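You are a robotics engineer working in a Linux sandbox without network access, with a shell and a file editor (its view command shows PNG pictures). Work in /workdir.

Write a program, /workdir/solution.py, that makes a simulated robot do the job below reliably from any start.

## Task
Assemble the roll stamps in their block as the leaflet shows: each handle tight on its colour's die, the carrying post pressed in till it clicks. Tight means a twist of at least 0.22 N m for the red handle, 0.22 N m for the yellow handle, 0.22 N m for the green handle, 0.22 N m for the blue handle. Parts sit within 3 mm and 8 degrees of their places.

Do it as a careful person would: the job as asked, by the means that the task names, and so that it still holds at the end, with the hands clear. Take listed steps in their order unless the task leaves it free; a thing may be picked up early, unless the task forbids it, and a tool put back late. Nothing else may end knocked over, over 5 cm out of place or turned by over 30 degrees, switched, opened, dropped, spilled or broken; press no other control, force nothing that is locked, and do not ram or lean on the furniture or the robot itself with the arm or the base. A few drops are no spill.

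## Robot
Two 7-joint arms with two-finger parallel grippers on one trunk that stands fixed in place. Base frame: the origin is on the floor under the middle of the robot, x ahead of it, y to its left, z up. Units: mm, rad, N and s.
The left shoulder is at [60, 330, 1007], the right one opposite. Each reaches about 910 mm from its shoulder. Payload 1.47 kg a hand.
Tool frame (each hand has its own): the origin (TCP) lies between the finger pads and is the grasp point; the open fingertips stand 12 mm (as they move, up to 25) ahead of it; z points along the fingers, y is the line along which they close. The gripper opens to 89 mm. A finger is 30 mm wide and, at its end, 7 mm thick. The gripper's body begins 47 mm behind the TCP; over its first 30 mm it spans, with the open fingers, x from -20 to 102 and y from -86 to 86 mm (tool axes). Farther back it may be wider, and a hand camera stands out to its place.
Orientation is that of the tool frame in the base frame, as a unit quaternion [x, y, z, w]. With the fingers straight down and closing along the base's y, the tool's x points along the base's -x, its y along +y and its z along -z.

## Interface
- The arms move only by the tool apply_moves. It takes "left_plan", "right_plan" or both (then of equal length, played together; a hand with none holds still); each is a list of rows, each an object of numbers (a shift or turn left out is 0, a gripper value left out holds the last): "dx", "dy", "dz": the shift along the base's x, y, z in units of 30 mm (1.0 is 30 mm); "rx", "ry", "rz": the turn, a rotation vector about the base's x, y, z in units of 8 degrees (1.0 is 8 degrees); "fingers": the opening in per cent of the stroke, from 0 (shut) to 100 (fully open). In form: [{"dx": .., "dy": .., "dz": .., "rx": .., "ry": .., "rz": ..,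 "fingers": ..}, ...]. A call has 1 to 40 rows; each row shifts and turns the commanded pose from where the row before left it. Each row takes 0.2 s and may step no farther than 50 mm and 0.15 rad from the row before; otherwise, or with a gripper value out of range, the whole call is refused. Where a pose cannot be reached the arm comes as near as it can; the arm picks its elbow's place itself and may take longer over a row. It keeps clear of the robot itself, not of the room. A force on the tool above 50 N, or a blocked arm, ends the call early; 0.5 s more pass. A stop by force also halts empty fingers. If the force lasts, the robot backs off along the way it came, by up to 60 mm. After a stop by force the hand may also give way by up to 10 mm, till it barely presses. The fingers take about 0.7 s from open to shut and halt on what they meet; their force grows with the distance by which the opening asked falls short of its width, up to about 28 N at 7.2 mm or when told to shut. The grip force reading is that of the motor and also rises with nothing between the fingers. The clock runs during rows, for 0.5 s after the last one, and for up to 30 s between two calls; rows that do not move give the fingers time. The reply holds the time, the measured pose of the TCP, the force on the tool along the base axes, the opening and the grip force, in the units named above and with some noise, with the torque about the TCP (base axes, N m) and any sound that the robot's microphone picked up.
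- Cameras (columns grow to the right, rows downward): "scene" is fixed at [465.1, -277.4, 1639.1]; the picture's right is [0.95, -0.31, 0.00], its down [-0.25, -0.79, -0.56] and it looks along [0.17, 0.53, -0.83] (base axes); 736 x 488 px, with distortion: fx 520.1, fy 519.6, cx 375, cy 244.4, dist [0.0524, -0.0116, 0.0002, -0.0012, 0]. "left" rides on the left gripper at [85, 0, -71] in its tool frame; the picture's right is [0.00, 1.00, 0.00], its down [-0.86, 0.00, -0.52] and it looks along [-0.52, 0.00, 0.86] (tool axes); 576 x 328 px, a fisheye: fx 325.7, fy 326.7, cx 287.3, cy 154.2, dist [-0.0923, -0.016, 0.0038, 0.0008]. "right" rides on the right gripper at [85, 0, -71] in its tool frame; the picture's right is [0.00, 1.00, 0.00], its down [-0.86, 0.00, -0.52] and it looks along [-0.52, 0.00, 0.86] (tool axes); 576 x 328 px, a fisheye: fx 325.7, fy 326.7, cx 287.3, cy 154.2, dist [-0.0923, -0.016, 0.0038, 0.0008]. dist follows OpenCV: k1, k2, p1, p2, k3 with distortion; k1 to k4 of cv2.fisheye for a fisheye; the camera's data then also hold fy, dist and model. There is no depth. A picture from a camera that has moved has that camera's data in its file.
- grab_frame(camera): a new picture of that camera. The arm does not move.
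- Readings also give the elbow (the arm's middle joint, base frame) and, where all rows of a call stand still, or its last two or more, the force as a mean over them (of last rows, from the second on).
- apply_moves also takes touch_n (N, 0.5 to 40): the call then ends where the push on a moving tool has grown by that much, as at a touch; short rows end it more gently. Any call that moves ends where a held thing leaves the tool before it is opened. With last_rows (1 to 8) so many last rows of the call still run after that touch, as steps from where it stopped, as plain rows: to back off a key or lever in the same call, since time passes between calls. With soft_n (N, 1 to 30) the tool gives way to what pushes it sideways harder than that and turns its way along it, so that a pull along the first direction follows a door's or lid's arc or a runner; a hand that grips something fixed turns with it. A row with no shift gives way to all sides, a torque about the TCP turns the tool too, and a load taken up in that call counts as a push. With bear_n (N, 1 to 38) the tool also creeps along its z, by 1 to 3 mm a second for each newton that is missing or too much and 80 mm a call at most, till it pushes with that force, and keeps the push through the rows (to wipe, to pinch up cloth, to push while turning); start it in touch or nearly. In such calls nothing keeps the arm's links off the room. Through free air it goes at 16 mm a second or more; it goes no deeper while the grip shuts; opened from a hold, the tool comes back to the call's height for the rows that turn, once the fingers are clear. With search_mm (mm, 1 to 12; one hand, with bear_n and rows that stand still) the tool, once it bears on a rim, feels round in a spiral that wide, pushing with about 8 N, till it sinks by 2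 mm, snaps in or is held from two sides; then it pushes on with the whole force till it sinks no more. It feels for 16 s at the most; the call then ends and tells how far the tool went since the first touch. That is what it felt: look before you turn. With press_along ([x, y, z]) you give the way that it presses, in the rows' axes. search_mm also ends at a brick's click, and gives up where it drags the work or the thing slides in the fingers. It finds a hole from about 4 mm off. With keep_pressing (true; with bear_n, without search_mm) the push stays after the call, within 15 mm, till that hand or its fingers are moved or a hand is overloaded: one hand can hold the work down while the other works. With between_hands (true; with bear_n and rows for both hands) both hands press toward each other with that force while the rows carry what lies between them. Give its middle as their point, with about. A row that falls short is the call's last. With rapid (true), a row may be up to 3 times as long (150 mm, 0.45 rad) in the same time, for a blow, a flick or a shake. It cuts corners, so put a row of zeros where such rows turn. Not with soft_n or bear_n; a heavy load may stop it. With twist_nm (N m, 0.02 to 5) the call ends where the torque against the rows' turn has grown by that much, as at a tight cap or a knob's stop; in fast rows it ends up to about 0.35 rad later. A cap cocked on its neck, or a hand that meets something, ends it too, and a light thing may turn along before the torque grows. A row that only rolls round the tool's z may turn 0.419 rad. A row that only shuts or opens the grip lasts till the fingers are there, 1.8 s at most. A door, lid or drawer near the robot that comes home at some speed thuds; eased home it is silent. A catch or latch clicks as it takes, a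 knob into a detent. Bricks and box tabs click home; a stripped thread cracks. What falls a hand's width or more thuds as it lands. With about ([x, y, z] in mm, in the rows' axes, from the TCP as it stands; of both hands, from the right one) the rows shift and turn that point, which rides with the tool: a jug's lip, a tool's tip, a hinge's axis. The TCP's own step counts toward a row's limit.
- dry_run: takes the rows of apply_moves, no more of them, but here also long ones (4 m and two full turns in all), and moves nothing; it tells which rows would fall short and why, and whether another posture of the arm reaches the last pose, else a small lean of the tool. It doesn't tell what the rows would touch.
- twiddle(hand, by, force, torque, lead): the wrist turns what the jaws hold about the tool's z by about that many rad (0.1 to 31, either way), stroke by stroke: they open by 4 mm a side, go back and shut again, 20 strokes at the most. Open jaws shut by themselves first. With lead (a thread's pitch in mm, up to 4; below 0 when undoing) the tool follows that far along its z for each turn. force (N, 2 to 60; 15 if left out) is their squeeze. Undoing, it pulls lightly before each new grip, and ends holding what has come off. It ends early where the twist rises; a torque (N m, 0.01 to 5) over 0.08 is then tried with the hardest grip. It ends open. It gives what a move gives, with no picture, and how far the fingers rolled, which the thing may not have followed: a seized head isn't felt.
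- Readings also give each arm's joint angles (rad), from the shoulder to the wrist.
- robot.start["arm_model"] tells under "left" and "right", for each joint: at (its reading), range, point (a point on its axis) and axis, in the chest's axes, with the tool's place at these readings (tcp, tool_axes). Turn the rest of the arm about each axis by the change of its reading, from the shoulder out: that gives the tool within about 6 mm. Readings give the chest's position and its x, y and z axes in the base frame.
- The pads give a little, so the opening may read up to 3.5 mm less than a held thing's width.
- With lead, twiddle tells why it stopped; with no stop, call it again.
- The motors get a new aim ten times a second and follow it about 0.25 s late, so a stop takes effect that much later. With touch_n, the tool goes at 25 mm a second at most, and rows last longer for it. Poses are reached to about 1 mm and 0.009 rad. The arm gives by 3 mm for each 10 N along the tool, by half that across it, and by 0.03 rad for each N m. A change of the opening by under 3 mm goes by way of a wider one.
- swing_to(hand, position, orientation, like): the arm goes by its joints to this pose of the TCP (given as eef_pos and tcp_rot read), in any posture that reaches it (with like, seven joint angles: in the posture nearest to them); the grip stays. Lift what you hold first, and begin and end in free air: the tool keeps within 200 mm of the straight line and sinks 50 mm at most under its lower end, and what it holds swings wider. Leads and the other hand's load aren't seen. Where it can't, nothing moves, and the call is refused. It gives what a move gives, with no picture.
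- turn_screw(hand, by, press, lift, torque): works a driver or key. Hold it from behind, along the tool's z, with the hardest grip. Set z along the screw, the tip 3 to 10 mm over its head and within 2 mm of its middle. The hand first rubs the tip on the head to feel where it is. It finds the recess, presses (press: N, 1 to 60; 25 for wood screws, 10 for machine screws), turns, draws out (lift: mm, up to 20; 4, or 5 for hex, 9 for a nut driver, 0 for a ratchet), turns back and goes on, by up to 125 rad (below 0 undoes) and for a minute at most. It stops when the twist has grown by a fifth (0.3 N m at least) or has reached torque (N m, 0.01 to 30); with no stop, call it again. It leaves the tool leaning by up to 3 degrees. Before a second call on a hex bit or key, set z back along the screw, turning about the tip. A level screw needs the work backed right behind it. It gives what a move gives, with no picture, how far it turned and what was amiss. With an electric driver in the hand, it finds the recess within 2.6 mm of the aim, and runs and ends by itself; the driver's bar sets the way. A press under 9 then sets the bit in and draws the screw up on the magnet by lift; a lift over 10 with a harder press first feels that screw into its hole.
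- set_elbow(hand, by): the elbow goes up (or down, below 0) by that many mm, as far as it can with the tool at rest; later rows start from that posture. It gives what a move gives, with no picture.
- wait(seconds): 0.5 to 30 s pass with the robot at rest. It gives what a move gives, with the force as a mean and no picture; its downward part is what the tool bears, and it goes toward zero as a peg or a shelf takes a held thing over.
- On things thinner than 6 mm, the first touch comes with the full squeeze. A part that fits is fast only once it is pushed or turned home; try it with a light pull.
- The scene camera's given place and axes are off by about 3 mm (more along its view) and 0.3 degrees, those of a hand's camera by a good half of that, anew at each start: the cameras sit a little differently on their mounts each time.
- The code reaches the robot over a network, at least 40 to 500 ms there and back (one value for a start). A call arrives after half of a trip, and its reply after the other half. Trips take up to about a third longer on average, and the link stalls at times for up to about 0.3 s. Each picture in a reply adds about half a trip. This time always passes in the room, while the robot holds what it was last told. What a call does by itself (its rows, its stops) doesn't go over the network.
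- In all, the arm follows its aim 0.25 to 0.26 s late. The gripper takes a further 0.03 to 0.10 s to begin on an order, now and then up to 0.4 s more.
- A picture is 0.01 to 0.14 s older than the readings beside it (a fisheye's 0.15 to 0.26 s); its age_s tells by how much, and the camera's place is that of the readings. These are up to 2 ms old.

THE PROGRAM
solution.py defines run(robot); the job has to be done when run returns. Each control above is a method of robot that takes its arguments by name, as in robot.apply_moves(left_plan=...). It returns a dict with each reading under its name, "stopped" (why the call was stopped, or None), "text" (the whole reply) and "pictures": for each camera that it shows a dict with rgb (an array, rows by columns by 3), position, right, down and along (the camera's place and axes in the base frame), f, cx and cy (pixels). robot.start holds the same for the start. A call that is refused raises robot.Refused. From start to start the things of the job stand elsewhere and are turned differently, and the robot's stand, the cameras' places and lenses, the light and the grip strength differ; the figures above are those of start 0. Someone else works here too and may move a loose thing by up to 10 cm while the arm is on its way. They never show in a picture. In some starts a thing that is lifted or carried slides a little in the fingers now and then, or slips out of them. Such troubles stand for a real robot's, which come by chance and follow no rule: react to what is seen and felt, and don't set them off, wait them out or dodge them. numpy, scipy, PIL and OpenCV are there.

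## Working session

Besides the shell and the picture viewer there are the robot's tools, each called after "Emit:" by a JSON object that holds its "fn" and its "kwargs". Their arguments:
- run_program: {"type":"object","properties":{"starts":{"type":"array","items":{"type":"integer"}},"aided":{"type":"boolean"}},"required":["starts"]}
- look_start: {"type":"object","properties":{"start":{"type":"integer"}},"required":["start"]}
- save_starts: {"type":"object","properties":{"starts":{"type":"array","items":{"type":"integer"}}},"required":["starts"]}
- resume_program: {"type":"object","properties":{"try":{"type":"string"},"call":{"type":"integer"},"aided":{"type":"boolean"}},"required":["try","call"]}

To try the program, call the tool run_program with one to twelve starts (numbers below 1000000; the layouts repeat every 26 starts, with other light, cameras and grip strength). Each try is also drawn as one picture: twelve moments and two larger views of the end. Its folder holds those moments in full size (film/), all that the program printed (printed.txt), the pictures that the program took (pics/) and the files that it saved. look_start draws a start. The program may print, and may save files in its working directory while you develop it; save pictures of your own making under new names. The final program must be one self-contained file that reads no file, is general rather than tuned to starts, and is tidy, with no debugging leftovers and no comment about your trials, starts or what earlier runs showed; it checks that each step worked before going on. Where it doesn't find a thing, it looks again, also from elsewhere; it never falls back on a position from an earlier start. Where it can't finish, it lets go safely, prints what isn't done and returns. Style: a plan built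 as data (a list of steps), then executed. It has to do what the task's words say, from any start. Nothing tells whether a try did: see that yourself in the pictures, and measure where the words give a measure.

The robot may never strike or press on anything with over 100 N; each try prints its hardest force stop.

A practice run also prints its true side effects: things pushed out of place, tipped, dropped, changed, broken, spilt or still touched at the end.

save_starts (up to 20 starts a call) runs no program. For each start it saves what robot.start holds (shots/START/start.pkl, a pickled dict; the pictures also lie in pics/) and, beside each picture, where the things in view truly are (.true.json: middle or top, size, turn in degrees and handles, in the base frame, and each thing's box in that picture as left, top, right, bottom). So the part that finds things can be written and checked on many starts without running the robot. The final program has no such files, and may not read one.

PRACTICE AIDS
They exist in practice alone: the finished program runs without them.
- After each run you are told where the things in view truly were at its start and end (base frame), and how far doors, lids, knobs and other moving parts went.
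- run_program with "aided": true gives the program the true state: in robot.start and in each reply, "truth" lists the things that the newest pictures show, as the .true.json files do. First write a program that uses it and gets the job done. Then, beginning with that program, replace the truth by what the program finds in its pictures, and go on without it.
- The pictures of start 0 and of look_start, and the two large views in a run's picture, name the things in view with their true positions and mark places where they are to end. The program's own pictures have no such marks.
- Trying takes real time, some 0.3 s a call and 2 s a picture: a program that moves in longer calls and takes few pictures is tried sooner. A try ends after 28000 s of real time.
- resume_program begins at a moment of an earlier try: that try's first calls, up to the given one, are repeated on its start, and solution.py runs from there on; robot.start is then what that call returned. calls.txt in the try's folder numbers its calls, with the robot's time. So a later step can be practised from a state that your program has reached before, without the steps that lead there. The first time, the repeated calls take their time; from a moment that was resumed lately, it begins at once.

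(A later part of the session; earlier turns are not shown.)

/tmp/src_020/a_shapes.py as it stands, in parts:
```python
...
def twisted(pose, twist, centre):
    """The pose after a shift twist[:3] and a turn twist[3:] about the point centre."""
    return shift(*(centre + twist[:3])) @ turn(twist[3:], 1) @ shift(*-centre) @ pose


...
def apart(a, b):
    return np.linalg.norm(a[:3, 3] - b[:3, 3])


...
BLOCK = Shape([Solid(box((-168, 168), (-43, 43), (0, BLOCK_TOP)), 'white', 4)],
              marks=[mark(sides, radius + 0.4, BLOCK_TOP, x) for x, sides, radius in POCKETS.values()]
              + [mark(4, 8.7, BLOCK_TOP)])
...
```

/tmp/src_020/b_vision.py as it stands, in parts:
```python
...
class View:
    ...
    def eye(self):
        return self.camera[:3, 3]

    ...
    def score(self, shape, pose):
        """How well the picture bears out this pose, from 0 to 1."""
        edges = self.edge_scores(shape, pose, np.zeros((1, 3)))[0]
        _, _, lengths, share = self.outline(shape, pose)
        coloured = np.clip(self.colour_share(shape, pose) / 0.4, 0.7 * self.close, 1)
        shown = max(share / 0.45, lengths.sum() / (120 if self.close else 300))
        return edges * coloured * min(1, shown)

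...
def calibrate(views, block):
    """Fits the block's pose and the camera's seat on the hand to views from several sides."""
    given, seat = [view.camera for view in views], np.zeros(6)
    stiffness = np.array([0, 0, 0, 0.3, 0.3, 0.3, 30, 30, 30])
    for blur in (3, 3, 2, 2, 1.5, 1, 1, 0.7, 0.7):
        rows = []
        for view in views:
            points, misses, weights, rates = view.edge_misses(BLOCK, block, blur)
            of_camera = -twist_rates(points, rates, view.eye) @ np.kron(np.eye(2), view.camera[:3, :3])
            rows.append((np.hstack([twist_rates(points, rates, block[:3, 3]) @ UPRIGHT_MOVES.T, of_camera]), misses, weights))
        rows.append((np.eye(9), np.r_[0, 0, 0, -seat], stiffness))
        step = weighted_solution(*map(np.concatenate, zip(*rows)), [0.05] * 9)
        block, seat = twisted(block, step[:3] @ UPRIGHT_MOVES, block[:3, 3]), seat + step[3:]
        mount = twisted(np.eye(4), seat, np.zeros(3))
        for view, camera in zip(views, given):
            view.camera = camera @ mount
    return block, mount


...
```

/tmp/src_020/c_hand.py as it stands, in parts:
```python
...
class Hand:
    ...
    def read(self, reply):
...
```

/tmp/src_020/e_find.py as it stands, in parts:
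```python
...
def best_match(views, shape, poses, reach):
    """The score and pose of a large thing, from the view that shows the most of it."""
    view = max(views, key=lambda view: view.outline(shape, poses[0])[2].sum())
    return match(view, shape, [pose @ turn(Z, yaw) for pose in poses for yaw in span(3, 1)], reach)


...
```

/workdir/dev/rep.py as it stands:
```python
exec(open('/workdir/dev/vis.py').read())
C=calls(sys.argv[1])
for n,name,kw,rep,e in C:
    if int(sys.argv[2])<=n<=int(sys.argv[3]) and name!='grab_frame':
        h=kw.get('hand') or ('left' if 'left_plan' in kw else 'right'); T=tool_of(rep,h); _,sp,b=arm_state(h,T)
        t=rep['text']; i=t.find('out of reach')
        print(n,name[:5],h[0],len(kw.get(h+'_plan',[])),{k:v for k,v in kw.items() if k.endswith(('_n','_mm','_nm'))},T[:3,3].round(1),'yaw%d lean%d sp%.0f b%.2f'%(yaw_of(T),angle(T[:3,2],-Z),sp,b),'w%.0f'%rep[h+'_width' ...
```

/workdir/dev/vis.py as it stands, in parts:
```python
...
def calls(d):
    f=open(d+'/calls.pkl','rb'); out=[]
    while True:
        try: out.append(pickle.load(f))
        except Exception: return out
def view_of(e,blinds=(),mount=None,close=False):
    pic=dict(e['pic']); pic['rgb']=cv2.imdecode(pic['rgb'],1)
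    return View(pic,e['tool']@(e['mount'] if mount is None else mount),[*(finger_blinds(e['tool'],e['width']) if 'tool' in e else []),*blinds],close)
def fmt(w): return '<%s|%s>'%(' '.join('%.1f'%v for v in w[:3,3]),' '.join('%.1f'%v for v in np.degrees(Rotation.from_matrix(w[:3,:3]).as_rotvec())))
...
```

Emit:
{"fn": "run_program", "kwargs": {"starts": [18,19,20,21,22,23,3,8], "aided": true}}

```text
start 18: the program ran to its end; ended at 1358 s after 591 calls; force stops 0; side effects: none; picture: runs/020_start18/film.png
truly, at the start (base frame, mm): marble stamp block middle [746.0, 174.0, 756.0], turned -92.0 degrees; red kaiser die middle [695.0, 421.0, 761.0], turned -67.0 degrees; ferrule middle [664.0, 180.0, 745.0], turned 10.0 degrees; yellow cross die middle [629.0, 546.0, 761.0], turned -80.0 degrees; ferrule middle [666.0, 253.0, 745.0], turned -18.0 degrees; green star die middle [897.0, 468.0, 761.0], turned -60.0 degrees; ferrule middle [660.0, 126.0, 745.0], turned -27.0 degrees; blue flower die middle [556.0, 386.0, 761.0], turned -26.0 degrees; ferrule middle [584.0, 145.0, 745.0], turned -6.0 degrees; red handle middle [667.0, -161.0, 770.0], turned 12.0 degrees; yellow handle middle [638.0, -72.0, 770.0], turned 36.0 degrees; green handle middle [657.0, 13.0, 770.0], turned 32.0 degrees; blue handle middle [721.0, -50.0, 770.0], turned 29.0 degrees; carrying post middle [813.0, -78.0, 808.0], turned -95.0 degrees; green sheer curtain middle [410.0, 778.0, 1247.0], its own corners [[297.0, 809.0, 282.0], [704.0, 852.0, 99.0], [660.0, 811.0, 2385.0], [11.0, 789.0, 2385.0]], 3% lying open; ribbed candle stand middle [198.0, 1045.0, 976.0], turned 0.0 degrees
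truly, at the end (base frame, mm): marble stamp block middle [747.0, 174.0, 756.0], turned -92.0 degrees; red kaiser die middle [753.0, 301.0, 781.0], turned -92.0 degrees; ferrule middle [743.0, 47.0, 789.0], turned 4.0 degrees; yellow cross die middle [748.0, 227.0, 781.0], turned -92.0 degrees; ferrule middle [751.0, 301.0, 789.0], turned -18.0 degrees; green star die middle [745.0, 121.0, 781.0], turned -33.0 degrees; ferrule middle [746.0, 121.0, 789.0], turned -31.0 degrees; blue flower die middle [743.0, 47.0, 781.0], turned -49.0 degrees; ferrule middle [749.0, 227.0, 789.0], turned 25.0 degrees; red handle middle [750.0, 301.0, 824.0], turned 114.0 degrees; yellow handle middle [748.0, 227.0, 824.0], turned 113.0 degrees; green handle middle [745.0, 121.0, 824.0], turned 101.0 degrees; blue handle middle [743.0, 47.0, 824.0], turned -46.0 degrees; carrying post middle [747.0, 174.0, 822.0], turned -92.0 degrees; green mailer left front ear middle [566.0, -486.0, 741.0], turned to -0.0 degrees (shut 90.0, open 0.0); green mailer left wall top middle [650.0, -442.0, 741.0], turned to 0.0 degrees (shut 90.0, open 0.0)
truly, parts that move: green mailer left front ear turns from 90 (shut) to 0 (open) degrees: -0 at the start, -0 to -0 on the way, -0 at the end; green mailer left wall top turns from 90 (shut) to 0 (open) degrees: 0 at the start, 0 to 0 on the way, 0 at the end; green mailer left inner wall turns from 90 (shut) to 0 (open) degrees: 0 at the start, 0 to 0 on the way, 0 at the end
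done

start 19: the program ran to its end; ended at 2120 s after 922 calls; force stops 0; side effects: stamp flower handle on the floor; picture: runs/020_start19/film.png
truly, at the start (base frame, mm): marble stamp block middle [743.0, 206.0, 756.0], turned -96.0 degrees; red kaiser die middle [791.0, 430.0, 761.0], turned -67.0 degrees; ferrule middle [643.0, 268.0, 745.0], turned 39.0 degrees; yellow cross die middle [594.0, 508.0, 761.0], turned -38.0 degrees; ferrule middle [579.0, 208.0, 745.0], turned 35.0 degrees; green star die middle [704.0, 553.0, 761.0], turned -40.0 degrees; ferrule middle [630.0, 131.0, 745.0], turned 34.0 degrees; blue flower die middle [589.0, 340.0, 761.0], turned -2.0 degrees; ferrule middle [613.0, 25.0, 745.0], turned -20.0 degrees; red handle middle [678.0, -124.0, 770.0], turned -5.0 degrees; yellow handle middle [551.0, 45.0, 770.0], turned -21.0 degrees; green handle middle [691.0, -67.0, 770.0], turned 16.0 degrees; blue handle middle [596.0, -124.0, 770.0], turned -11.0 degrees; carrying post middle [776.0, -61.0, 808.0], turned -108.0 degrees; green mailer left front ear middle [566.0, -486.0, 741.0], turned to -0.0 degrees (shut 90.0, open 0.0); green mailer front wall middle [565.0, -600.0, 741.0], turned to 0.0 degrees (shut 90.0, open 0.0)
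truly, at the end (base frame, mm): marble stamp block middle [743.0, 206.0, 756.0], turned -96.0 degrees; red kaiser die middle [759.0, 332.0, 781.0], turned -97.0 degrees; ferrule middle [757.0, 332.0, 789.0], turned 36.0 degrees; yellow cross die middle [749.0, 259.0, 781.0], turned -97.0 degrees; ferrule middle [739.0, 153.0, 789.0], turned 25.0 degrees; green star die middle [738.0, 153.0, 781.0], turned -98.0 degrees; ferrule middle [731.0, 79.0, 789.0], turned 20.0 degrees; blue flower die middle [731.0, 79.0, 781.0], turned -50.0 degrees; ferrule middle [749.0, 258.0, 789.0], turned 16.0 degrees; red handle middle [756.0, 332.0, 824.0], turned -53.0 degrees; yellow handle middle [749.0, 259.0, 824.0], turned 58.0 degrees; green handle middle [738.0, 153.0, 824.0], turned 84.0 degrees; blue handle middle [-300.0, 507.0, 16.0], turned -150.0 degrees; carrying post middle [776.0, -61.0, 808.0], turned -108.0 degrees; green mailer left front ear middle [566.0, -486.0, 741.0], turned to -0.0 degrees (shut 90.0, open 0.0); green mailer left wall top middle [650.0, -442.0, 741.0], turned to 0.0 degrees (shut 90.0, open 0.0)
truly, parts that move: green mailer left front ear turns from 90 (shut) to 0 (open) degrees: -0 at the start, -0 to -0 on the way, -0 at the end; green mailer front wall turns from 90 (shut) to 0 (open) degrees: 0 at the start, 0 to 0 on the way, 0 at the end; green mailer left wall top turns from 90 (shut) to 0 (open) degrees: 0 at the start, 0 to 0 on the way, 0 at the end; green mailer left back ear turns from 90 (shut) to 0 (open) degrees: 0 at the start, 0 to 0 on the way, 0 at the end
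FAILED ('start_handle', 'blue handle') the blue handle was not found

start 20: the program ran to its end; ended at 1713 s after 721 calls; force stops 0; side effects: none; picture: runs/020_start20/film.png
truly, at the start (base frame, mm): marble stamp block middle [759.0, 206.0, 756.0], turned -84.0 degrees; red kaiser die middle [705.0, 460.0, 761.0], turned -89.0 degrees; ferrule middle [662.0, 238.0, 745.0], turned 32.0 degrees; yellow cross die middle [631.0, 524.0, 761.0], turned -44.0 degrees; ferrule middle [666.0, 132.0, 745.0], turned 13.0 degrees; green star die middle [788.0, 534.0, 761.0], turned -62.0 degrees; ferrule middle [614.0, 164.0, 745.0], turned 26.0 degrees; blue flower die middle [573.0, 438.0, 761.0], turned -8.0 degrees; ferrule middle [586.0, 54.0, 745.0], turned 11.0 degrees; red handle middle [716.0, -180.0, 770.0], turned -15.0 degrees; yellow handle middle [708.0, -118.0, 770.0], turned -1.0 degrees; green handle middle [594.0, -2.0, 770.0], turned -4.0 degrees; blue handle middle [554.0, -81.0, 770.0], turned 2.0 degrees; carrying post middle [782.0, -87.0, 808.0], turned -56.0 degrees; starter tin middle [629.0, -300.0, 749.0], turned -84.0 degrees; sea salt box middle [729.0, -300.0, 749.0], turned -94.0 degrees
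truly, at the end (base frame, mm): marble stamp block middle [759.0, 206.0, 756.0], turned -84.0 degrees; red kaiser die middle [748.0, 333.0, 781.0], turned -85.0 degrees; ferrule middle [745.0, 333.0, 789.0], turned 52.0 degrees; yellow cross die middle [753.0, 259.0, 781.0], turned -85.0 degrees; ferrule middle [765.0, 153.0, 789.0], turned 17.0 degrees; green star die middle [765.0, 154.0, 781.0], turned -85.0 degrees; ferrule middle [753.0, 259.0, 789.0], turned -18.0 degrees; blue flower die middle [773.0, 80.0, 781.0], turned -87.0 degrees; ferrule middle [774.0, 80.0, 789.0], turned 45.0 degrees; red handle middle [745.0, 333.0, 824.0], turned -172.0 degrees; yellow handle middle [753.0, 259.0, 824.0], turned 81.0 degrees; green handle middle [765.0, 154.0, 824.0], turned 69.0 degrees; blue handle middle [773.0, 80.0, 824.0], turned 58.0 degrees; carrying post middle [759.0, 206.0, 822.0], turned -84.0 degrees; green mailer left front ear middle [566.0, -486.0, 741.0], turned to -0.0 degrees (shut 90.0, open 0.0); green mailer left wall top middle [650.0, -442.0, 741.0], turned to 0.0 degrees (shut 90.0, open 0.0)
truly, parts that move: green mailer left front ear turns from 90 (shut) to 0 (open) degrees: -0 at the start, -0 to -0 on the way, -0 at the end; green mailer left wall top turns from 90 (shut) to 0 (open) degrees: 0 at the start, 0 to 0 on the way, 0 at the end; green mailer left inner wall turns from 90 (shut) to 0 (open) degrees: 0 at the start, 0 to 0 on the way, 0 at the end
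done

start 21: the program ran to its end; ended at 1339 s after 574 calls; force stops 0; side effects: none; picture: runs/020_start21/film.png
truly, at the start (base frame, mm): marble stamp block middle [739.0, 180.0, 756.0], turned -81.0 degrees; red kaiser die middle [832.0, 415.0, 761.0], turned -81.0 degrees; ferrule middle [530.0, 182.0, 745.0], turned -6.0 degrees; yellow cross die middle [563.0, 496.0, 761.0], turned -88.0 degrees; ferrule middle [602.0, 236.0, 745.0], turned -12.0 degrees; green star die middle [701.0, 529.0, 761.0], turned -35.0 degrees; ferrule middle [577.0, 154.0, 745.0], turned -18.0 degrees; blue flower die middle [603.0, 406.0, 761.0], turned -26.0 degrees; ferrule middle [565.0, 78.0, 745.0], turned 11.0 degrees; red handle middle [744.0, -134.0, 770.0], turned -24.0 degrees; yellow handle middle [607.0, -49.0, 770.0], turned -36.0 degrees; green handle middle [614.0, 11.0, 770.0], turned 5.0 degrees; blue handle middle [710.0, -55.0, 770.0], turned 4.0 degrees; carrying post middle [829.0, -71.0, 808.0], turned -103.0 degrees; starter tin middle [629.0, -300.0, 749.0], turned -84.0 degrees; sea salt box middle [729.0, -300.0, 749.0], turned -94.0 degrees
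truly, at the end (base frame, mm): marble stamp block middle [739.0, 180.0, 756.0], turned -81.0 degrees; red kaiser die middle [722.0, 306.0, 781.0], turned -83.0 degrees; ferrule middle [731.0, 233.0, 789.0], turned 9.0 degrees; yellow cross die middle [731.0, 232.0, 781.0], turned -82.0 degrees; ferrule middle [720.0, 306.0, 789.0], turned 2.0 degrees; green star die middle [748.0, 128.0, 781.0], turned -83.0 degrees; ferrule middle [747.0, 127.0, 789.0], turned -33.0 degrees; blue flower die middle [760.0, 55.0, 781.0], turned -84.0 degrees; ferrule middle [760.0, 55.0, 789.0], turned -27.0 degrees; red handle middle [719.0, 305.0, 824.0], turned 71.0 degrees; yellow handle middle [731.0, 232.0, 824.0], turned 74.0 degrees; green handle middle [748.0, 128.0, 824.0], turned 75.0 degrees; blue handle middle [760.0, 55.0, 824.0], turned 47.0 degrees; carrying post middle [739.0, 180.0, 822.0], turned -80.0 degrees; green mailer left front ear middle [566.0, -486.0, 741.0], turned to -0.0 degrees (shut 90.0, open 0.0); green mailer left wall top middle [650.0, -442.0, 741.0], turned to 0.0 degrees (shut 90.0, open 0.0)
truly, parts that move: green mailer left front ear turns from 90 (shut) to 0 (open) degrees: -0 at the start, -0 to -0 on the way, -0 at the end; green mailer left wall top turns from 90 (shut) to 0 (open) degrees: 0 at the start, 0 to 0 on the way, 0 at the end; green mailer left inner wall turns from 90 (shut) to 0 (open) degrees: 0 at the start, 0 to 0 on the way, 0 at the end
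done

start 22: the program ran to its end; ended at 1540 s after 649 calls; force stops 0; side effects: none; picture: runs/020_start22/film.png
truly, at the start (base frame, mm): marble stamp block middle [724.0, 171.0, 756.0], turned -79.0 degrees; red kaiser die middle [767.0, 398.0, 761.0], turned -60.0 degrees; ferrule middle [558.0, 252.0, 745.0], turned 26.0 degrees; yellow cross die middle [627.0, 558.0, 761.0], turned -53.0 degrees; ferrule middle [617.0, 282.0, 745.0], turned -21.0 degrees; green star die middle [798.0, 507.0, 761.0], turned -33.0 degrees; ferrule middle [609.0, 204.0, 745.0], turned 11.0 degrees; blue flower die middle [582.0, 364.0, 761.0], turned 4.0 degrees; ferrule middle [574.0, 132.0, 745.0], turned 27.0 degrees; red handle middle [730.0, -193.0, 770.0], turned 33.0 degrees; yellow handle middle [575.0, 10.0, 770.0], turned -19.0 degrees; green handle middle [676.0, -57.0, 770.0], turned -2.0 degrees; blue handle middle [585.0, -132.0, 770.0], turned -27.0 degrees; carrying post middle [782.0, -53.0, 808.0], turned -89.0 degrees; small stand middle [782.0, -53.0, 753.0], turned -89.0 degrees; starter tin middle [629.0, -300.0, 749.0], turned -84.0 degrees
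truly, at the end (base frame, mm): marble stamp block middle [724.0, 171.0, 756.0], turned -79.0 degrees; red kaiser die middle [702.0, 296.0, 781.0], turned -81.0 degrees; ferrule middle [750.0, 46.0, 789.0], turned -24.0 degrees; yellow cross die middle [714.0, 223.0, 781.0], turned -80.0 degrees; ferrule middle [714.0, 223.0, 789.0], turned -1.0 degrees; green star die middle [734.0, 119.0, 781.0], turned -81.0 degrees; ferrule middle [700.0, 295.0, 789.0], turned 20.0 degrees; blue flower die middle [749.0, 46.0, 781.0], turned -81.0 degrees; ferrule middle [734.0, 118.0, 789.0], turned 23.0 degrees; red handle middle [699.0, 295.0, 824.0], turned 132.0 degrees; yellow handle middle [714.0, 223.0, 824.0], turned -106.0 degrees; green handle middle [734.0, 119.0, 824.0], turned 67.0 degrees; blue handle middle [749.0, 46.0, 824.0], turned 36.0 degrees; carrying post middle [724.0, 171.0, 822.0], turned -78.0 degrees; green mailer left front ear middle [566.0, -486.0, 741.0], turned to -0.0 degrees (shut 90.0, open 0.0); green mailer left wall top middle [650.0, -442.0, 741.0], turned to 0.0 degrees (shut 90.0, open 0.0)
truly, parts that move: green mailer left front ear turns from 90 (shut) to 0 (open) degrees: -0 at the start, -0 to -0 on the way, -0 at the end; green mailer left wall top turns from 90 (shut) to 0 (open) degrees: 0 at the start, 0 to 0 on the way, 0 at the end; green mailer left inner wall turns from 90 (shut) to 0 (open) degrees: 0 at the start, 0 to 0 on the way, 0 at the end
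done

start 23: the program ran to its end; ended at 1355 s after 622 calls; force stops 0; side effects: none; picture: runs/020_start23/film.png
truly, at the start (base frame, mm): marble stamp block middle [747.0, 195.0, 756.0], turned -79.0 degrees; red kaiser die middle [720.0, 452.0, 761.0], turned -50.0 degrees; ferrule middle [566.0, 212.0, 745.0], turned -27.0 degrees; yellow cross die middle [617.0, 523.0, 761.0], turned -62.0 degrees; ferrule middle [635.0, 262.0, 745.0], turned 10.0 degrees; green star die middle [895.0, 379.0, 761.0], turned -75.0 degrees; ferrule middle [623.0, 39.0, 745.0], turned 23.0 degrees; blue flower die middle [619.0, 384.0, 761.0], turned -43.0 degrees; ferrule middle [549.0, 119.0, 745.0], turned 8.0 degrees; red handle middle [673.0, -161.0, 770.0], turned -2.0 degrees; yellow handle middle [622.0, -42.0, 770.0], turned 20.0 degrees; green handle middle [692.0, -28.0, 770.0], turned 35.0 degrees; blue handle middle [573.0, -117.0, 770.0], turned 11.0 degrees; carrying post middle [806.0, -133.0, 808.0], turned -53.0 degrees
truly, at the end (base frame, mm): marble stamp block middle [747.0, 195.0, 756.0], turned -79.0 degrees; red kaiser die middle [725.0, 320.0, 781.0], turned -81.0 degrees; ferrule middle [737.0, 247.0, 789.0], turned -17.0 degrees; yellow cross die middle [736.0, 247.0, 781.0], turned -80.0 degrees; ferrule middle [722.0, 319.0, 789.0], turned 5.0 degrees; green star die middle [757.0, 143.0, 781.0], turned -21.0 degrees; ferrule middle [757.0, 144.0, 789.0], turned 31.0 degrees; blue flower die middle [771.0, 70.0, 781.0], turned -81.0 degrees; ferrule middle [771.0, 70.0, 789.0], turned 39.0 degrees; red handle middle [722.0, 320.0, 824.0], turned 99.0 degrees; yellow handle middle [736.0, 247.0, 824.0],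 turned 99.0 degrees; green handle middle [757.0, 143.0, 824.0], turned 47.0 degrees; blue handle middle [771.0, 70.0, 824.0], turned 64.0 degrees; carrying post middle [747.0, 195.0, 822.0], turned -79.0 degrees; green mailer left front ear middle [566.0, -486.0, 741.0], turned to -0.0 degrees (shut 90.0, open 0.0); green mailer left wall top middle [650.0, -442.0, 741.0], turned to 0.0 degrees (shut 90.0, open 0.0)
truly, parts that move: green mailer left front ear turns from 90 (shut) to 0 (open) degrees: -0 at the start, -0 to -0 on the way, -0 at the end; green mailer left wall top turns from 90 (shut) to 0 (open) degrees: 0 at the start, 0 to 0 on the way, 0 at the end; green mailer left inner wall turns from 90 (shut) to 0 (open) degrees: 0 at the start, 0 to 0 on the way, 0 at the end
done

start 3: the program ran to its end; ended at 1821 s after 698 calls; force stops 0; side effects: none; picture: runs/020_start3/film.png
truly, at the start (base frame, mm): marble stamp block middle [719.0, 165.0, 756.0], turned -77.0 degrees; red kaiser die middle [789.0, 398.0, 761.0], turned -60.0 degrees; ferrule middle [693.0, 392.0, 745.0], turned -28.0 degrees; yellow cross die middle [700.0, 528.0, 761.0], turned -67.0 degrees; ferrule middle [596.0, 272.0, 745.0], turned -7.0 degrees; green star die middle [869.0, 492.0, 761.0], turned -27.0 degrees; ferrule middle [593.0, 135.0, 745.0], turned -30.0 degrees; blue flower die middle [592.0, 375.0, 761.0], turned 5.0 degrees; ferrule middle [584.0, 44.0, 745.0], turned 15.0 degrees; red handle middle [701.0, -151.0, 770.0], turned -23.0 degrees; yellow handle middle [614.0, -70.0, 770.0], turned 22.0 degrees; green handle middle [729.0, -63.0, 770.0], turned 35.0 degrees; blue handle middle [607.0, -146.0, 770.0],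 turned -13.0 degrees; carrying post middle [880.0, -106.0, 808.0], turned -90.0 degrees
truly, at the end (base frame, mm): marble stamp block middle [719.0, 165.0, 756.0], turned -77.0 degrees; red kaiser die middle [694.0, 290.0, 781.0], turned -79.0 degrees; ferrule middle [730.0, 114.0, 789.0], turned -50.0 degrees; yellow cross die middle [707.0, 217.0, 781.0], turned -78.0 degrees; ferrule middle [708.0, 216.0, 789.0], turned -6.0 degrees; green star die middle [730.0, 113.0, 781.0], turned -20.0 degrees; ferrule middle [692.0, 289.0, 789.0], turned -18.0 degrees; blue flower die middle [746.0, 41.0, 781.0], turned -80.0 degrees; ferrule middle [746.0, 41.0, 789.0], turned 24.0 degrees; red handle middle [691.0, 289.0, 824.0], turned 76.0 degrees; yellow handle middle [707.0, 217.0, 824.0], turned 99.0 degrees; green handle middle [730.0, 113.0, 824.0], turned 101.0 degrees; blue handle middle [746.0, 41.0, 824.0], turned 41.0 degrees; carrying post middle [719.0, 165.0, 822.0], turned -78.0 degrees; green mailer left front ear middle [566.0, -486.0, 741.0], turned to -0.0 degrees (shut 90.0, open 0.0); green mailer left wall top middle [650.0, -442.0, 741.0], turned to 0.0 degrees (shut 90.0, open 0.0)
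truly, parts that move: green mailer left front ear turns from 90 (shut) to 0 (open) degrees: -0 at the start, -0 to -0 on the way, -0 at the end; green mailer left wall top turns from 90 (shut) to 0 (open) degrees: 0 at the start, 0 to 0 on the way, 0 at the end
done

start 8: the program ran to its end; ended at 2036 s after 838 calls; force stops 0; side effects: stamp cross handle on the floor; picture: runs/020_start8/film.png
truly, at the start (base frame, mm): marble stamp block middle [740.0, 182.0, 756.0], turned -80.0 degrees; red kaiser die middle [693.0, 412.0, 761.0], turned -81.0 degrees; ferrule middle [622.0, 271.0, 745.0], turned 9.0 degrees; yellow cross die middle [602.0, 533.0, 761.0], turned -58.0 degrees; ferrule middle [586.0, 222.0, 745.0], turned -2.0 degrees; green star die middle [875.0, 421.0, 761.0], turned -66.0 degrees; ferrule middle [567.0, 98.0, 745.0], turned 22.0 degrees; blue flower die middle [597.0, 440.0, 761.0], turned -12.0 degrees; ferrule middle [623.0, 10.0, 745.0], turned 33.0 degrees; red handle middle [670.0, -194.0, 770.0], turned -23.0 degrees; yellow handle middle [558.0, 15.0, 770.0], turned -10.0 degrees; green handle middle [562.0, -60.0, 770.0], turned -32.0 degrees; blue handle middle [596.0, -179.0, 770.0], turned 7.0 degrees; carrying post middle [779.0, -94.0, 808.0], turned -66.0 degrees; starter tin middle [629.0, -300.0, 749.0], turned -84.0 degrees; small stand middle [779.0, -94.0, 753.0], turned -66.0 degrees
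truly, at the end (base frame, mm): marble stamp block middle [740.0, 182.0, 756.0], turned -80.0 degrees; red kaiser die middle [721.0, 308.0, 781.0], turned -82.0 degrees; ferrule middle [719.0, 307.0, 789.0], turned 2.0 degrees; yellow cross die middle [732.0, 235.0, 781.0], turned -81.0 degrees; ferrule middle [732.0, 234.0, 789.0], turned 11.0 degrees; green star die middle [750.0, 130.0, 781.0], turned -140.0 degrees; ferrule middle [750.0, 129.0, 789.0], turned 17.0 degrees; blue flower die middle [763.0, 57.0, 781.0], turned -80.0 degrees; ferrule middle [763.0, 57.0, 789.0], turned 28.0 degrees; red handle middle [719.0, 307.0, 824.0], turned 121.0 degrees; yellow handle middle [207.0, 206.0, 16.0], turned 68.0 degrees; green handle middle [562.0, -60.0, 770.0], turned -32.0 degrees; blue handle middle [596.0, -179.0, 770.0], turned 7.0 degrees; carrying post middle [779.0, -94.0, 808.0], turned -66.0 degrees; green mailer left front ear middle [566.0, -486.0, 741.0], turned to -0.0 degrees (shut 90.0, open 0.0); green mailer left wall top middle [650.0, -442.0, 741.0], turned to 0.0 degrees (shut 90.0, open 0.0)
truly, parts that move: green mailer left front ear turns from 90 (shut) to 0 (open) degrees: -0 at the start, -0 to -0 on the way, -0 at the end; green mailer left wall top turns from 90 (shut) to 0 (open) degrees: 0 at the start, 0 to 0 on the way, 0 at the end
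FAILED ('start_handle', 'yellow handle') the yellow handle was not found
```

```bash
cd /workdir; for s in 19 8; do echo "== $s"; grep -E "DROP|TROUBLE|locate|drag|plan .* handle|CRASH|reply .*(thud|left)" runs/020_start$s/log.txt | cut -c1-190 | grep -A16 -E "DROP .* handle" | head -22; done
```

```text
== 19
262 472s p92 DROP red handle <679.7 -89.6 886.8|151.9 -74.4 26.8>
263 474s p92 TROUBLE let go
287 520s p101 locate red handle [672.26 -158.96 758.11] left 3 0.78 <682.3 -111.1 752.8|74.7 58.0 -82.9>
287 520s p101 plan red handle right [0 34 -40] rest <667.6 -168.5 770.7|-115.4 -89.7 -46.6> <605.0 -40.0 740.0|-0.0 -0.0 -60.0>
303 566s p105 plan red handle left [0 34 15] seat <602.2 -38.4 799.0|168.8 -45.2 22.2> <756.2 332.2 799.0|-0.0 -0.0 -5.7>
344 645s p119 locate red handle [791.54 295.49 790.65] left 3 0.75 <755.4 332.6 799.0|-0.0 -0.0 -94.3>
371 755s p119 plan yellow handle left [0 34 10] seat <550.4 42.4 799.2|171.0 -45.1 15.0> <748.4 257.7 799.0|0.0 0.0 -5.8>
418 907s p125 plan green handle left [0 34 15] seat <690.3 -63.7 799.0|168.8 -45.2 22.2> <738.6 152.9 799.0|0.0 0.0 -20.4>
462 1042s p130 plan blue handle left [0 34 15] seat <594.7 -125.3 799.0|160.1 -65.7 21.1> <730.4 79.2 799.0|-0.0 0.0 -20.7>
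470 1059s p133    reply thud stopped in row 10 (left hand): the held thing left the tool; the commanded pose is now the measured one 
470 1059s p133 TROUBLE the part slipped out of the fingers
494 1102s p142 locate blue handle [869.65 133.08 869.16] left 3 0.15 <938.4 176.1 831.3|-18.9 -97.1 -6.0>
500 1117s p145 locate blue handle [655.50 -28.20 790.65] left 3 0.00 <729.6 78.5 799.0|-0.0 -0.0 -93.4>
522 1174s p154 locate blue handle [911.75 194.52 782.92] left 3 0.22 <913.2 229.7 758.2|44.4 -7.9 2.9>
528 1188s p157 locate blue handle [887.17 208.14 830.70] left 3 0.05 <909.0 255.0 841.2|81.9 -25.0 5.4>
534 1203s p160 locate blue handle [655.50 -28.20 790.65] left 3 0.00 <729.6 79.9 799.0|-0.0 -0.0 -94.5>
534 1203s p160 TROUBLE the blue handle was not found
== 8
```

```bash
cd /workdir; for s in 18 20 21 22 23 3; do echo "== $s"; grep -E "UPSET|TROUBLE|CRASH|FORGET" runs/020_start$s/log.txt | grep -v "let go" | cut -c1-120; done; python3 dev/t12.py runs/020_start*
```

```text
== 18
181 325s p63 UPSET [place_part blue ferrule]
191 346s p67 TROUBLE the block is not where it was
251 458s p86 FORGET
== 20
30 80s p12 TROUBLE the block could not be measured
123 244s p44 TROUBLE the part slipped out of the fingers
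157 314s p56 TROUBLE the part slipped out of the fingers
380 783s p126 TROUBLE the red handle is not where it was seen
473 1039s p147 FORGET
661 1558s p168 UPSET [place_part post]
== 21
140 261s p49 UPSET [place_part yellow ferrule]
150 277s p53 TROUBLE the block is not where it was
275 515s p94 FORGET
== 22
112 227s p39 TROUBLE the fingers did not get hold of the yellow ferrule
262 512s p85 FORGET
367 797s p112 TROUBLE the yellow handle is not where it was seen
556 1312s p136 UPSET [place_part post]
== 23
119 216s p41 UPSET [place_part yellow ferrule]
129 230s p45 TROUBLE the block is not where it was
452 971s p117 FORGET
== 3
53 131s p20 TROUBLE the part slipped out of the fingers
161 358s p55 TROUBLE the yellow ferrule is not where it was seen
259 561s p90 TROUBLE the part slipped out of the fingers
387 920s p120 FORGET
516 1339s p147 UPSET [start_handle blue handle]
526 1362s p151 TROUBLE the block is not where it was
20 red handle r lean25 plan [-62. -66.] touch dz-0.7 end dz-24.2 from [ 762 -161  756] t84 moved [ -7. -29.] t84
```

```bash
cd /workdir; grep -E "DROP|TROUBLE|locate|drag|plan .* handle|CRASH|reply|UPSET" runs/020_start8/log.txt | cut -c1-200 | head -30; echo; sed -n '/plan blue handle/,+8p' runs/020_start19/log.txt | cut -c1-200; python3 dev/rep.py runs/020_start19 466 472;  echo; head -30 runs/020_start20/log.txt | grep -E "calib|TROUBLE|block" | cut -c1-200; sed -n '/UPSET/,+14p' runs/020_start20/log.txt | cut -c1-160;  sed -n '/UPSET/,+14p' runs/020_start22/log.txt | cut -c1-160
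```

```text
118 228s p41 UPSET [place_part yellow ferrule]
128 243s p45 TROUBLE the block is not where it was
140 266s p48 locate yellow ferrule [585.00 280.00 745.03] left 3 0.86 <586.9 280.5 740.0|0.0 0.0 -0.7>
164 316s p57    reply None stopped in row 8 (left hand): the held thing left the tool; the commanded pose is now the measured one 
164 316s p57 TROUBLE the part slipped out of the fingers
188 359s p66 locate yellow ferrule [583.93 281.86 745.00] left 3 0.87 <584.4 281.4 740.0|0.0 0.0 -0.7>
211 403s p74 DROP green ferrule <581.8 100.0 857.3|171.0 -45.1 15.1>
212 404s p74    reply thud None 
212 404s p74 TROUBLE let go
236 447s p83 locate green ferrule [578.42 98.09 745.00] left 3 0.85 <578.2 97.9 740.0|0.0 0.0 -0.5>
266 502s p93 plan red handle right [0 34 5] rest <668.8 -193.4 799.3|-177.7 -23.1 -7.8> <585.0 -120.0 740.0|0.0 0.0 60.0>
282 535s p97 plan red handle left [0 34 10] seat <583.5 -118.5 799.2|162.2 -67.2 14.2> <717.6 308.0 799.0|0.0 0.0 -5.0>
328 682s p102 plan yellow handle left [0 34 10] seat <555.9 17.3 799.2|170.9 -45.2 15.0> <731.5 234.3 799.0|0.0 0.0 -5.1>
336 700s p105    reply thud, thud stopped in row 10 (left hand): the held thing left the tool; the commanded pose is now the measured one 
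336 700s p105 TROUBLE the part slipped out of the fingers
360 744s p114 locate yellow handle [898.51 64.54 852.35] left 3 0.07 <905.3 66.3 857.4|-76.5 20.7 3.0>
366 762s p117 locate yellow handle [944.79 103.48 781.78] left 3 0.00 <730.1 237.1 799.0|0.0 0.0 -79.9>
372 777s p120 locate yellow handle [635.40 116.90 790.65] left 3 0.00 <731.1 232.7 799.0|0.0 0.0 -77.3>
394 844s p129 locate yellow handle [945.71 109.59 786.74] left 3 0.00 <730.5 235.9 799.0|0.0 0.0 -79.6>
400 863s p132 locate yellow handle [955.49 75.07 759.72] left 3 0.02 <944.8 133.4 814.3|118.9 -25.6 -1.0>
406 879s p135 locate yellow handle [635.40 116.90 790.65] left 3 0.02 <524.1 202.8 885.5|30.2 120.5 -1.9>
406 879s p135 TROUBLE the yellow handle was not found
430 932s p144 locate yellow handle [500.13 377.50 758.26] left 3 0.05 <510.4 355.2 820.2|-92.8 0.4 2.5>
436 950s p147 locate yellow handle [893.72 -21.48 821.93] left 3 0.14 <957.2 -27.2 818.0|-20.0 -115.3 -11.2>
442 965s p150 locate yellow handle [635.40 116.90 790.65] left 3 0.00 <730.8 232.7 799.0|0.0 0.0 -80.3>
464 1030s p159 locate yellow handle [946.18 109.97 786.10] left 3 0.00 <731.2 235.5 799.0|0.0 0.0 -80.0>
470 1048s p162 locate yellow handle [891.54 -20.16 822.59] left 3 0.08 <961.2 -18.3 810.7|11.7 -107.3 -0.5>
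476 1063s p165 locate yellow handle [635.40 116.90 790.65] left 3 0.00 <730.6 232.8 799.0|0.0 0.0 -81.4>
476 1063s p165 TROUBLE the yellow handle was not found
500 1116s p174 locate yellow handle [945.21 103.99 781.95] left 3 0.00 <731.2 237.3 799.0|0.0 0.0 -79.9>

462 1042s p130 plan blue handle left [0 34 15] seat <594.7 -125.3 799.0|160.1 -65.7 21.1> <730.4 79.2 799.0|-0.0 0.0 -20.7>
464 1050s p131 sight blue handle 0.82 <-4.1 1.7 0.0|-0.0 0.0 -0.0>
466 1051s p132 sight blue handle 0.82 <0.3 -0.0 0.0|0.0 -0.0 0.0>
469 1056s p133 sight blue handle 0.71 <0.3 -0.0 0.0|0.0 -0.0 0.0>
469 1056s p133 picked blue handle 33.60 <-12.6 0.1 58.6|178.4 0.5 23.7> <1.0 -0.0 2.7|-0.0 -0.0 -0.1>
470 1059s p133    reply thud stopped in row 10 (left hand): the held thing left the tool; the commanded pose is now the measured one 
470 1059s p133 TROUBLE the part slipped out of the fingers
470 1059s p133 STEP start_handle blue handle
488 1090s p139 block 0.76 <742.4 206.5 740.0|-0.0 -0.0 -95.8>
467 apply l 13 {'touch_n': 6} [ 593.3 -121.8  799.9] yaw-44 lean15 sp88 b0.59 w49 [ 0.56  0.81  0.18  1.45 -0.18  0.64  0.02] [-0.8, -0.6, -0.1] 
468 apply l 1 {} [ 593.4 -121.7  799.9] yaw-44 lean15 sp88 b0.59 w34 [ 0.56  0.81  0.18  1.45 -0.18  0.64  0.02] [0.5, -0.3, 1.0] 
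470 apply l 17 {} [655.5 -28.2 885.3] yaw0 lean15 sp74 b0.75 w0 [ 0.61  0.69 -0.04  1.37 -0.14  0.86  0.65] [-0.3, -0.1, -0.6] 
471 swing l 0 {} [655.5 -28.2 885.1] yaw0 lean14 sp74 b0.75 w0 [ 0.61  0.69 -0.04  1.37 -0.14  0.86  0.64] [0.2, 0.0, 0.7] 
472 apply l 4 {} [655.  -28.1 925.1] yaw0 lean14 sp66 b0.81 w0 [ 0.61  0.65 -0.04  1.32 -0.14  0.95  0.63] [0.3, -0.4, -0.1] 

18 35s p6 block 0.73 <763.1 208.0 740.0|0.0 0.0 -83.6>
18 35s p6 STEP calibrate_camera
30 80s p12 calibrated 6 [0.47 0.84 0.88 0.84 0.90 0.58] <759.7 206.2 740.0|0.0 0.0 -83.6> <1.1 0.5 4.9|-0.1 0.2 0.0>
30 80s p12 TROUBLE the block could not be measured
30 80s p12 STEP calibrate_camera
50 117s p18 block 0.73 <762.8 208.2 740.0|0.0 0.0 -83.6>
62 140s p24 calibrated 6 [0.82 0.88 0.90 0.90 0.89 0.73] <759.2 206.2 740.0|0.0 0.0 -83.6> <1.7 0.7 5.3|-0.2 0.1 -0.1>
661 1558s p168 UPSET [place_part post]
661 1558s p168 STEP place_part post
661 1558s p168 plan post right [0 54 25] rest <778.6 -89.3 872.0|-161.9 -48.7 -35.9> <649.0 50.0 740.0|-0.0 -0.0 0.0>
665 1573s p169 sight post 0.84 <1.8 0.7 0.0|0.0 0.0 0.1>
667 1575s p170 sight post 0.87 <-0.7 -0.0 0.0|0.0 0.0 0.1>
670 1581s p171 sight post 0.85 <0.0 -0.4 0.0|-0.0 -0.0 -0.0>
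670 1581s p171 picked post 54.10 <-49.8 -0.6 116.3|175.7 -0.1 39.1> <0.9 -0.0 2.4|-0.0 0.0 0.3>
671 1585s p171 DROP post <727.0 -36.1 914.9|-168.6 -31.1 -37.0>
672 1586s p171 TROUBLE let go
672 1586s p171 STEP place_part post
690 1613s p177 block 0.73 <759.5 206.8 740.0|0.0 0.0 -83.5>
690 1613s p177 assigned post 0.83 <731.1 -33.7 740.0|0.0 0.0 20.6>
698 1638s p180 locate post [731.11 -33.75 857.00] left 3 0.88 <728.8 -34.4 740.0|0.0 0.0 20.5>
698 1638s p180 plan post left [0 54 25] seat <724.9 -35.8 866.0|-168.8 -30.5 -37.4> <759.5 206.8 760.0|0.0 -0.0 6.5>
700 1672s p181 sight post 0.81 <-0.2 -0.0 0.0|-0.0 0.0 -0.1>
556 1312s p136 UPSET [place_part post]
556 1312s p136 STEP place_part post
556 1312s p136 plan post right [0 54 25] rest <776.5 -52.3 872.0|-175.4 -2.0 -38.9> <649.0 -110.0 740.0|-0.0 -0.0 -30.0>
560 1327s p137 sight post 0.77 <1.2 -0.3 0.0|-0.0 0.0 0.1>
562 1329s p138 sight post 0.80 <0.0 -0.1 0.0|0.0 -0.0 -0.2>
565 1335s p139 sight post 0.82 <-0.2 1.2 0.0|0.0 -0.0 -0.2>
565 1335s p139 picked post 54.00 <-50.4 -0.5 117.2|175.5 0.6 39.0> <1.0 0.2 2.5|-0.0 0.0 -0.1>
566 1338s p139 DROP post <712.6 -80.4 917.6|171.7 -21.1 38.3>
567 1339s p139 TROUBLE let go
567 1339s p139 STEP place_part post
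583 1364s p145 block 0.71 <723.8 170.7 740.0|0.0 0.0 -78.6>
583 1364s p145 assigned post 0.67 <725.2 -81.7 746.0|10.0 88.6 -10.1>
589 1391s p148 locate post [839.25 -107.67 748.07] left 3 0.80 <725.6 -83.6 746.0|9.7 88.6 -9.9>
589 1391s p148 plan post right [0 54 120] rest <833.4 -107.5 768.6|169.3 -18.5 47.0> <649.0 -227.0 746.0|-68.5 68.5 69.8>
595 1427s p149 sight post 0.88 <-0.0 1.1 -1.4|0.2 0.0 -0.0>
```

```bash
cd /workdir; grep -h calibrated runs/01[789]_*/log.txt runs/020_*/log.txt | sed 's/.*\[\(.*\)\].*/\1/' | awk '{m=1;for(i=1;i<=NF;i++)if($i<m)m=$i; printf "%s ", m}'; echo; python3 dev/rep.py runs/020_start20 17 24; python3 dev/rep.py runs/020_start20 49 54; python3 dev/show.py runs/020_start20 7 19 12 24
```

```text
0.85 0.85 0.74 0.84 0.81 0.80 0.77 0.81 0.83 0.77 0.84 0.84 0.84 0.84 0.83 0.79 0.84 0.85 0.79 0.88 0.79 0.87 0.76 0.80 0.79 0.77 0.69 0.88 0.47 0.73 0.79 0.82 0.80 0.81 0.81 
17 apply l 7 {} [610.5 199.  986.3] yaw0 lean35 sp255 b0.30 w89 [ 0.89 -0.01 -0.65  2.24 -0.44  0.35  0.61] [1.0, -0.1, -0.2] 
19 apply l 18 {} [752.3 228.1 888.6] yaw119 lean9 sp38 b0.89 w89 [ 0.41  0.9  -0.57  1.06  0.62  1.23  1.94] [-0.7, -0.7, 0.0] 
21 apply l 12 {} [734.1 183.9 874. ] yaw40 lean20 sp74 b0.73 w89 [ 0.7   0.8  -0.59  1.38  0.15  0.87  0.92] [-0.2, 0.3, -0.3] 
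23 apply l 8 {} [734.3 213.9 964.3] yaw-9 lean19 sp95 b0.72 w89 [ 0.41  0.51 -0.3   1.5   0.21  0.82 -0.12] [-0.3, -0.8, 0.5] 
49 apply l 7 {} [609.9 200.2 986.5] yaw0 lean35 sp256 b0.30 w89 [ 0.88 -0.01 -0.64  2.24 -0.44  0.35  0.61] [0.4, 0.7, 0.3] 
51 apply l 18 {} [752.6 228.4 888.6] yaw120 lean10 sp39 b0.89 w89 [ 0.41  0.9  -0.56  1.07  0.62  1.22  1.94] [0.7, 0.8, 0.3] 
53 apply l 12 {} [733.5 181.5 874.7] yaw40 lean19 sp73 b0.74 w89 [ 0.7   0.79 -0.58  1.37  0.14  0.88  0.93] [-0.8, 0.2, -0.3] 
```

View /workdir/pics/show.png

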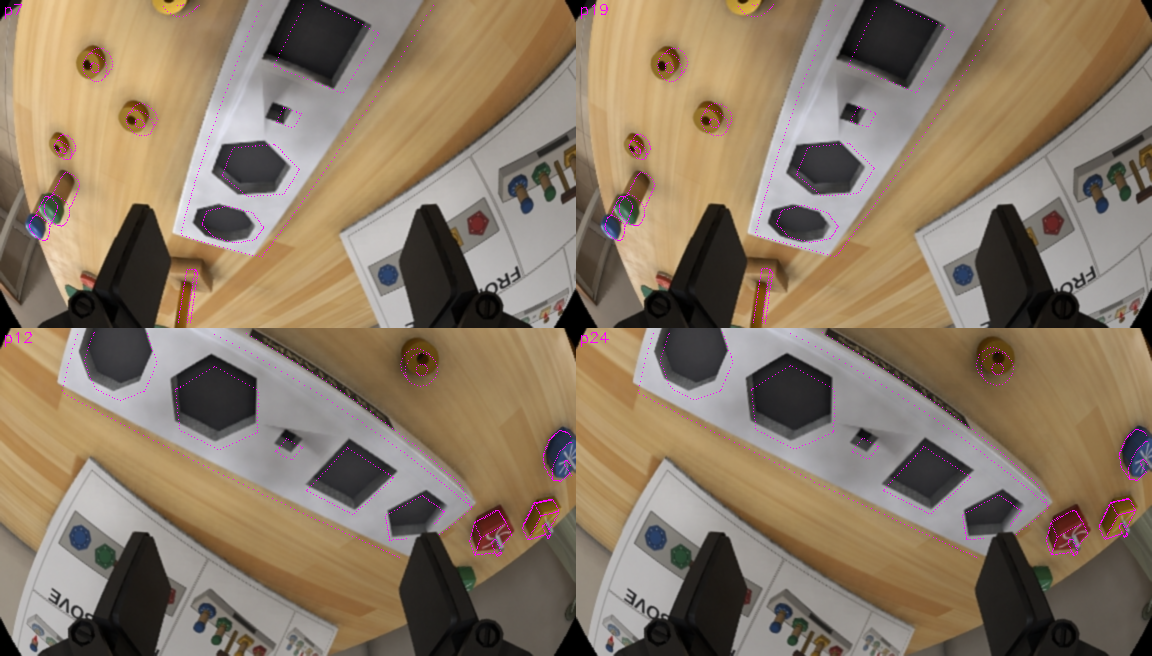

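```bash
cd /workdir; cat > dev/t18.py <<'E'
exec(open('/workdir/dev/vis.py').read())
import re
rng=np.random.default_rng(0)
for d in sys.argv[1:]:
    m=re.search(r'p(\d+) calibrated (\d)',open(d+'/log.txt').read()); k,n=int(m[1]),int(m[2])
    pics=[e for _,nm,kw,rep,e in calls(d) if nm=='grab_frame'][k-n:k]; row=[]
    for trial in range(6):
        err=twisted(np.eye(4),np.r_[rng.normal(0,2,3),rng.normal(0,.25,3)]*(trial>0),np.zeros(3))
        views=[view_of(e,mount=e['mount']@err) for e in pics]
        b,c=calibrate(views,best_match(views,BLOCK,[pics[0]['block']],10)[1])
        if trial==0: ref=c; row.append(fmt(c))
        row.append('%.2f/%.1f'%(min(v.score(BLOCK,b) for v in views),apart(err@c,ref)))
    print(d[5:],*row,flush=True)
E
export OMP_NUM_THREADS=1; python3 dev/t18.py runs/020_start{20,19,8,3} runs/018_start{4,5}
sed -i 's/for blur in (3, 3, 2, 2, 1.5, 1, 1, 0.7, 0.7):/for blur in np.geomspace(6, 0.7, 24):/' src/b_vision.py; echo;  python3 dev/t18.py runs/020_start{20,19,8,3} runs/018_start{4,5}
```

```text
020_start20 <1.1 0.5 4.9|-0.1 0.2 0.0> 0.47/0.0 0.57/2.5 0.12/6.9 0.78/1.5 0.69/1.5 0.17/3.0
020_start19 <-1.2 2.0 -1.6|-0.0 0.0 -0.1> 0.88/0.0 0.82/0.6 0.34/1.6 0.88/0.1 0.17/1.7 0.36/1.4
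020_start8 <3.4 -1.0 2.8|-0.1 0.2 0.0> 0.81/0.0 0.13/4.7 0.08/5.2 0.15/4.1 0.81/0.1 0.39/1.4
020_start3 <-1.1 -0.1 0.9|-0.1 0.1 -0.2> 0.81/0.0 0.28/2.9 0.18/3.2 0.80/0.1 0.81/0.1 0.80/0.2
018_start4 <-0.1 -2.3 -1.4|-0.1 0.1 0.0> 0.84/0.0 0.84/0.1 0.86/0.1 0.84/0.1 0.25/2.7 0.84/0.2
018_start5 <-0.6 -0.2 0.4|-0.2 0.2 0.0> 0.85/0.0 0.85/0.1 0.86/0.1 0.86/0.2 0.86/0.2 0.86/0.1

020_start20 <1.9 1.4 5.7|-0.1 0.1 0.0> 0.78/0.0 0.78/0.1 0.78/0.1 0.78/0.2 0.78/0.1 0.78/0.0
020_start19 <-1.2 2.0 -1.6|-0.0 0.0 -0.1> 0.88/0.0 0.88/0.1 0.87/0.1 0.88/0.1 0.88/0.1 0.88/0.2
020_start8 <3.4 -1.0 2.8|-0.1 0.2 0.0> 0.81/0.0 0.79/0.0 0.80/0.2 0.81/0.0 0.81/0.1 0.81/0.1
020_start3 <-1.1 -0.1 0.9|-0.1 0.1 -0.2> 0.81/0.0 0.81/0.0 0.79/0.1 0.80/0.1 0.80/0.1 0.80/0.1
018_start4 <-0.1 -2.3 -1.4|-0.1 0.1 0.0> 0.84/0.0 0.84/0.1 0.84/0.2 0.84/0.1 0.84/0.0 0.84/0.2
018_start5 <-0.6 -0.2 0.4|-0.2 0.2 0.0> 0.85/0.0 0.85/0.1 0.86/0.1 0.86/0.2 0.86/0.2 0.86/0.1
```

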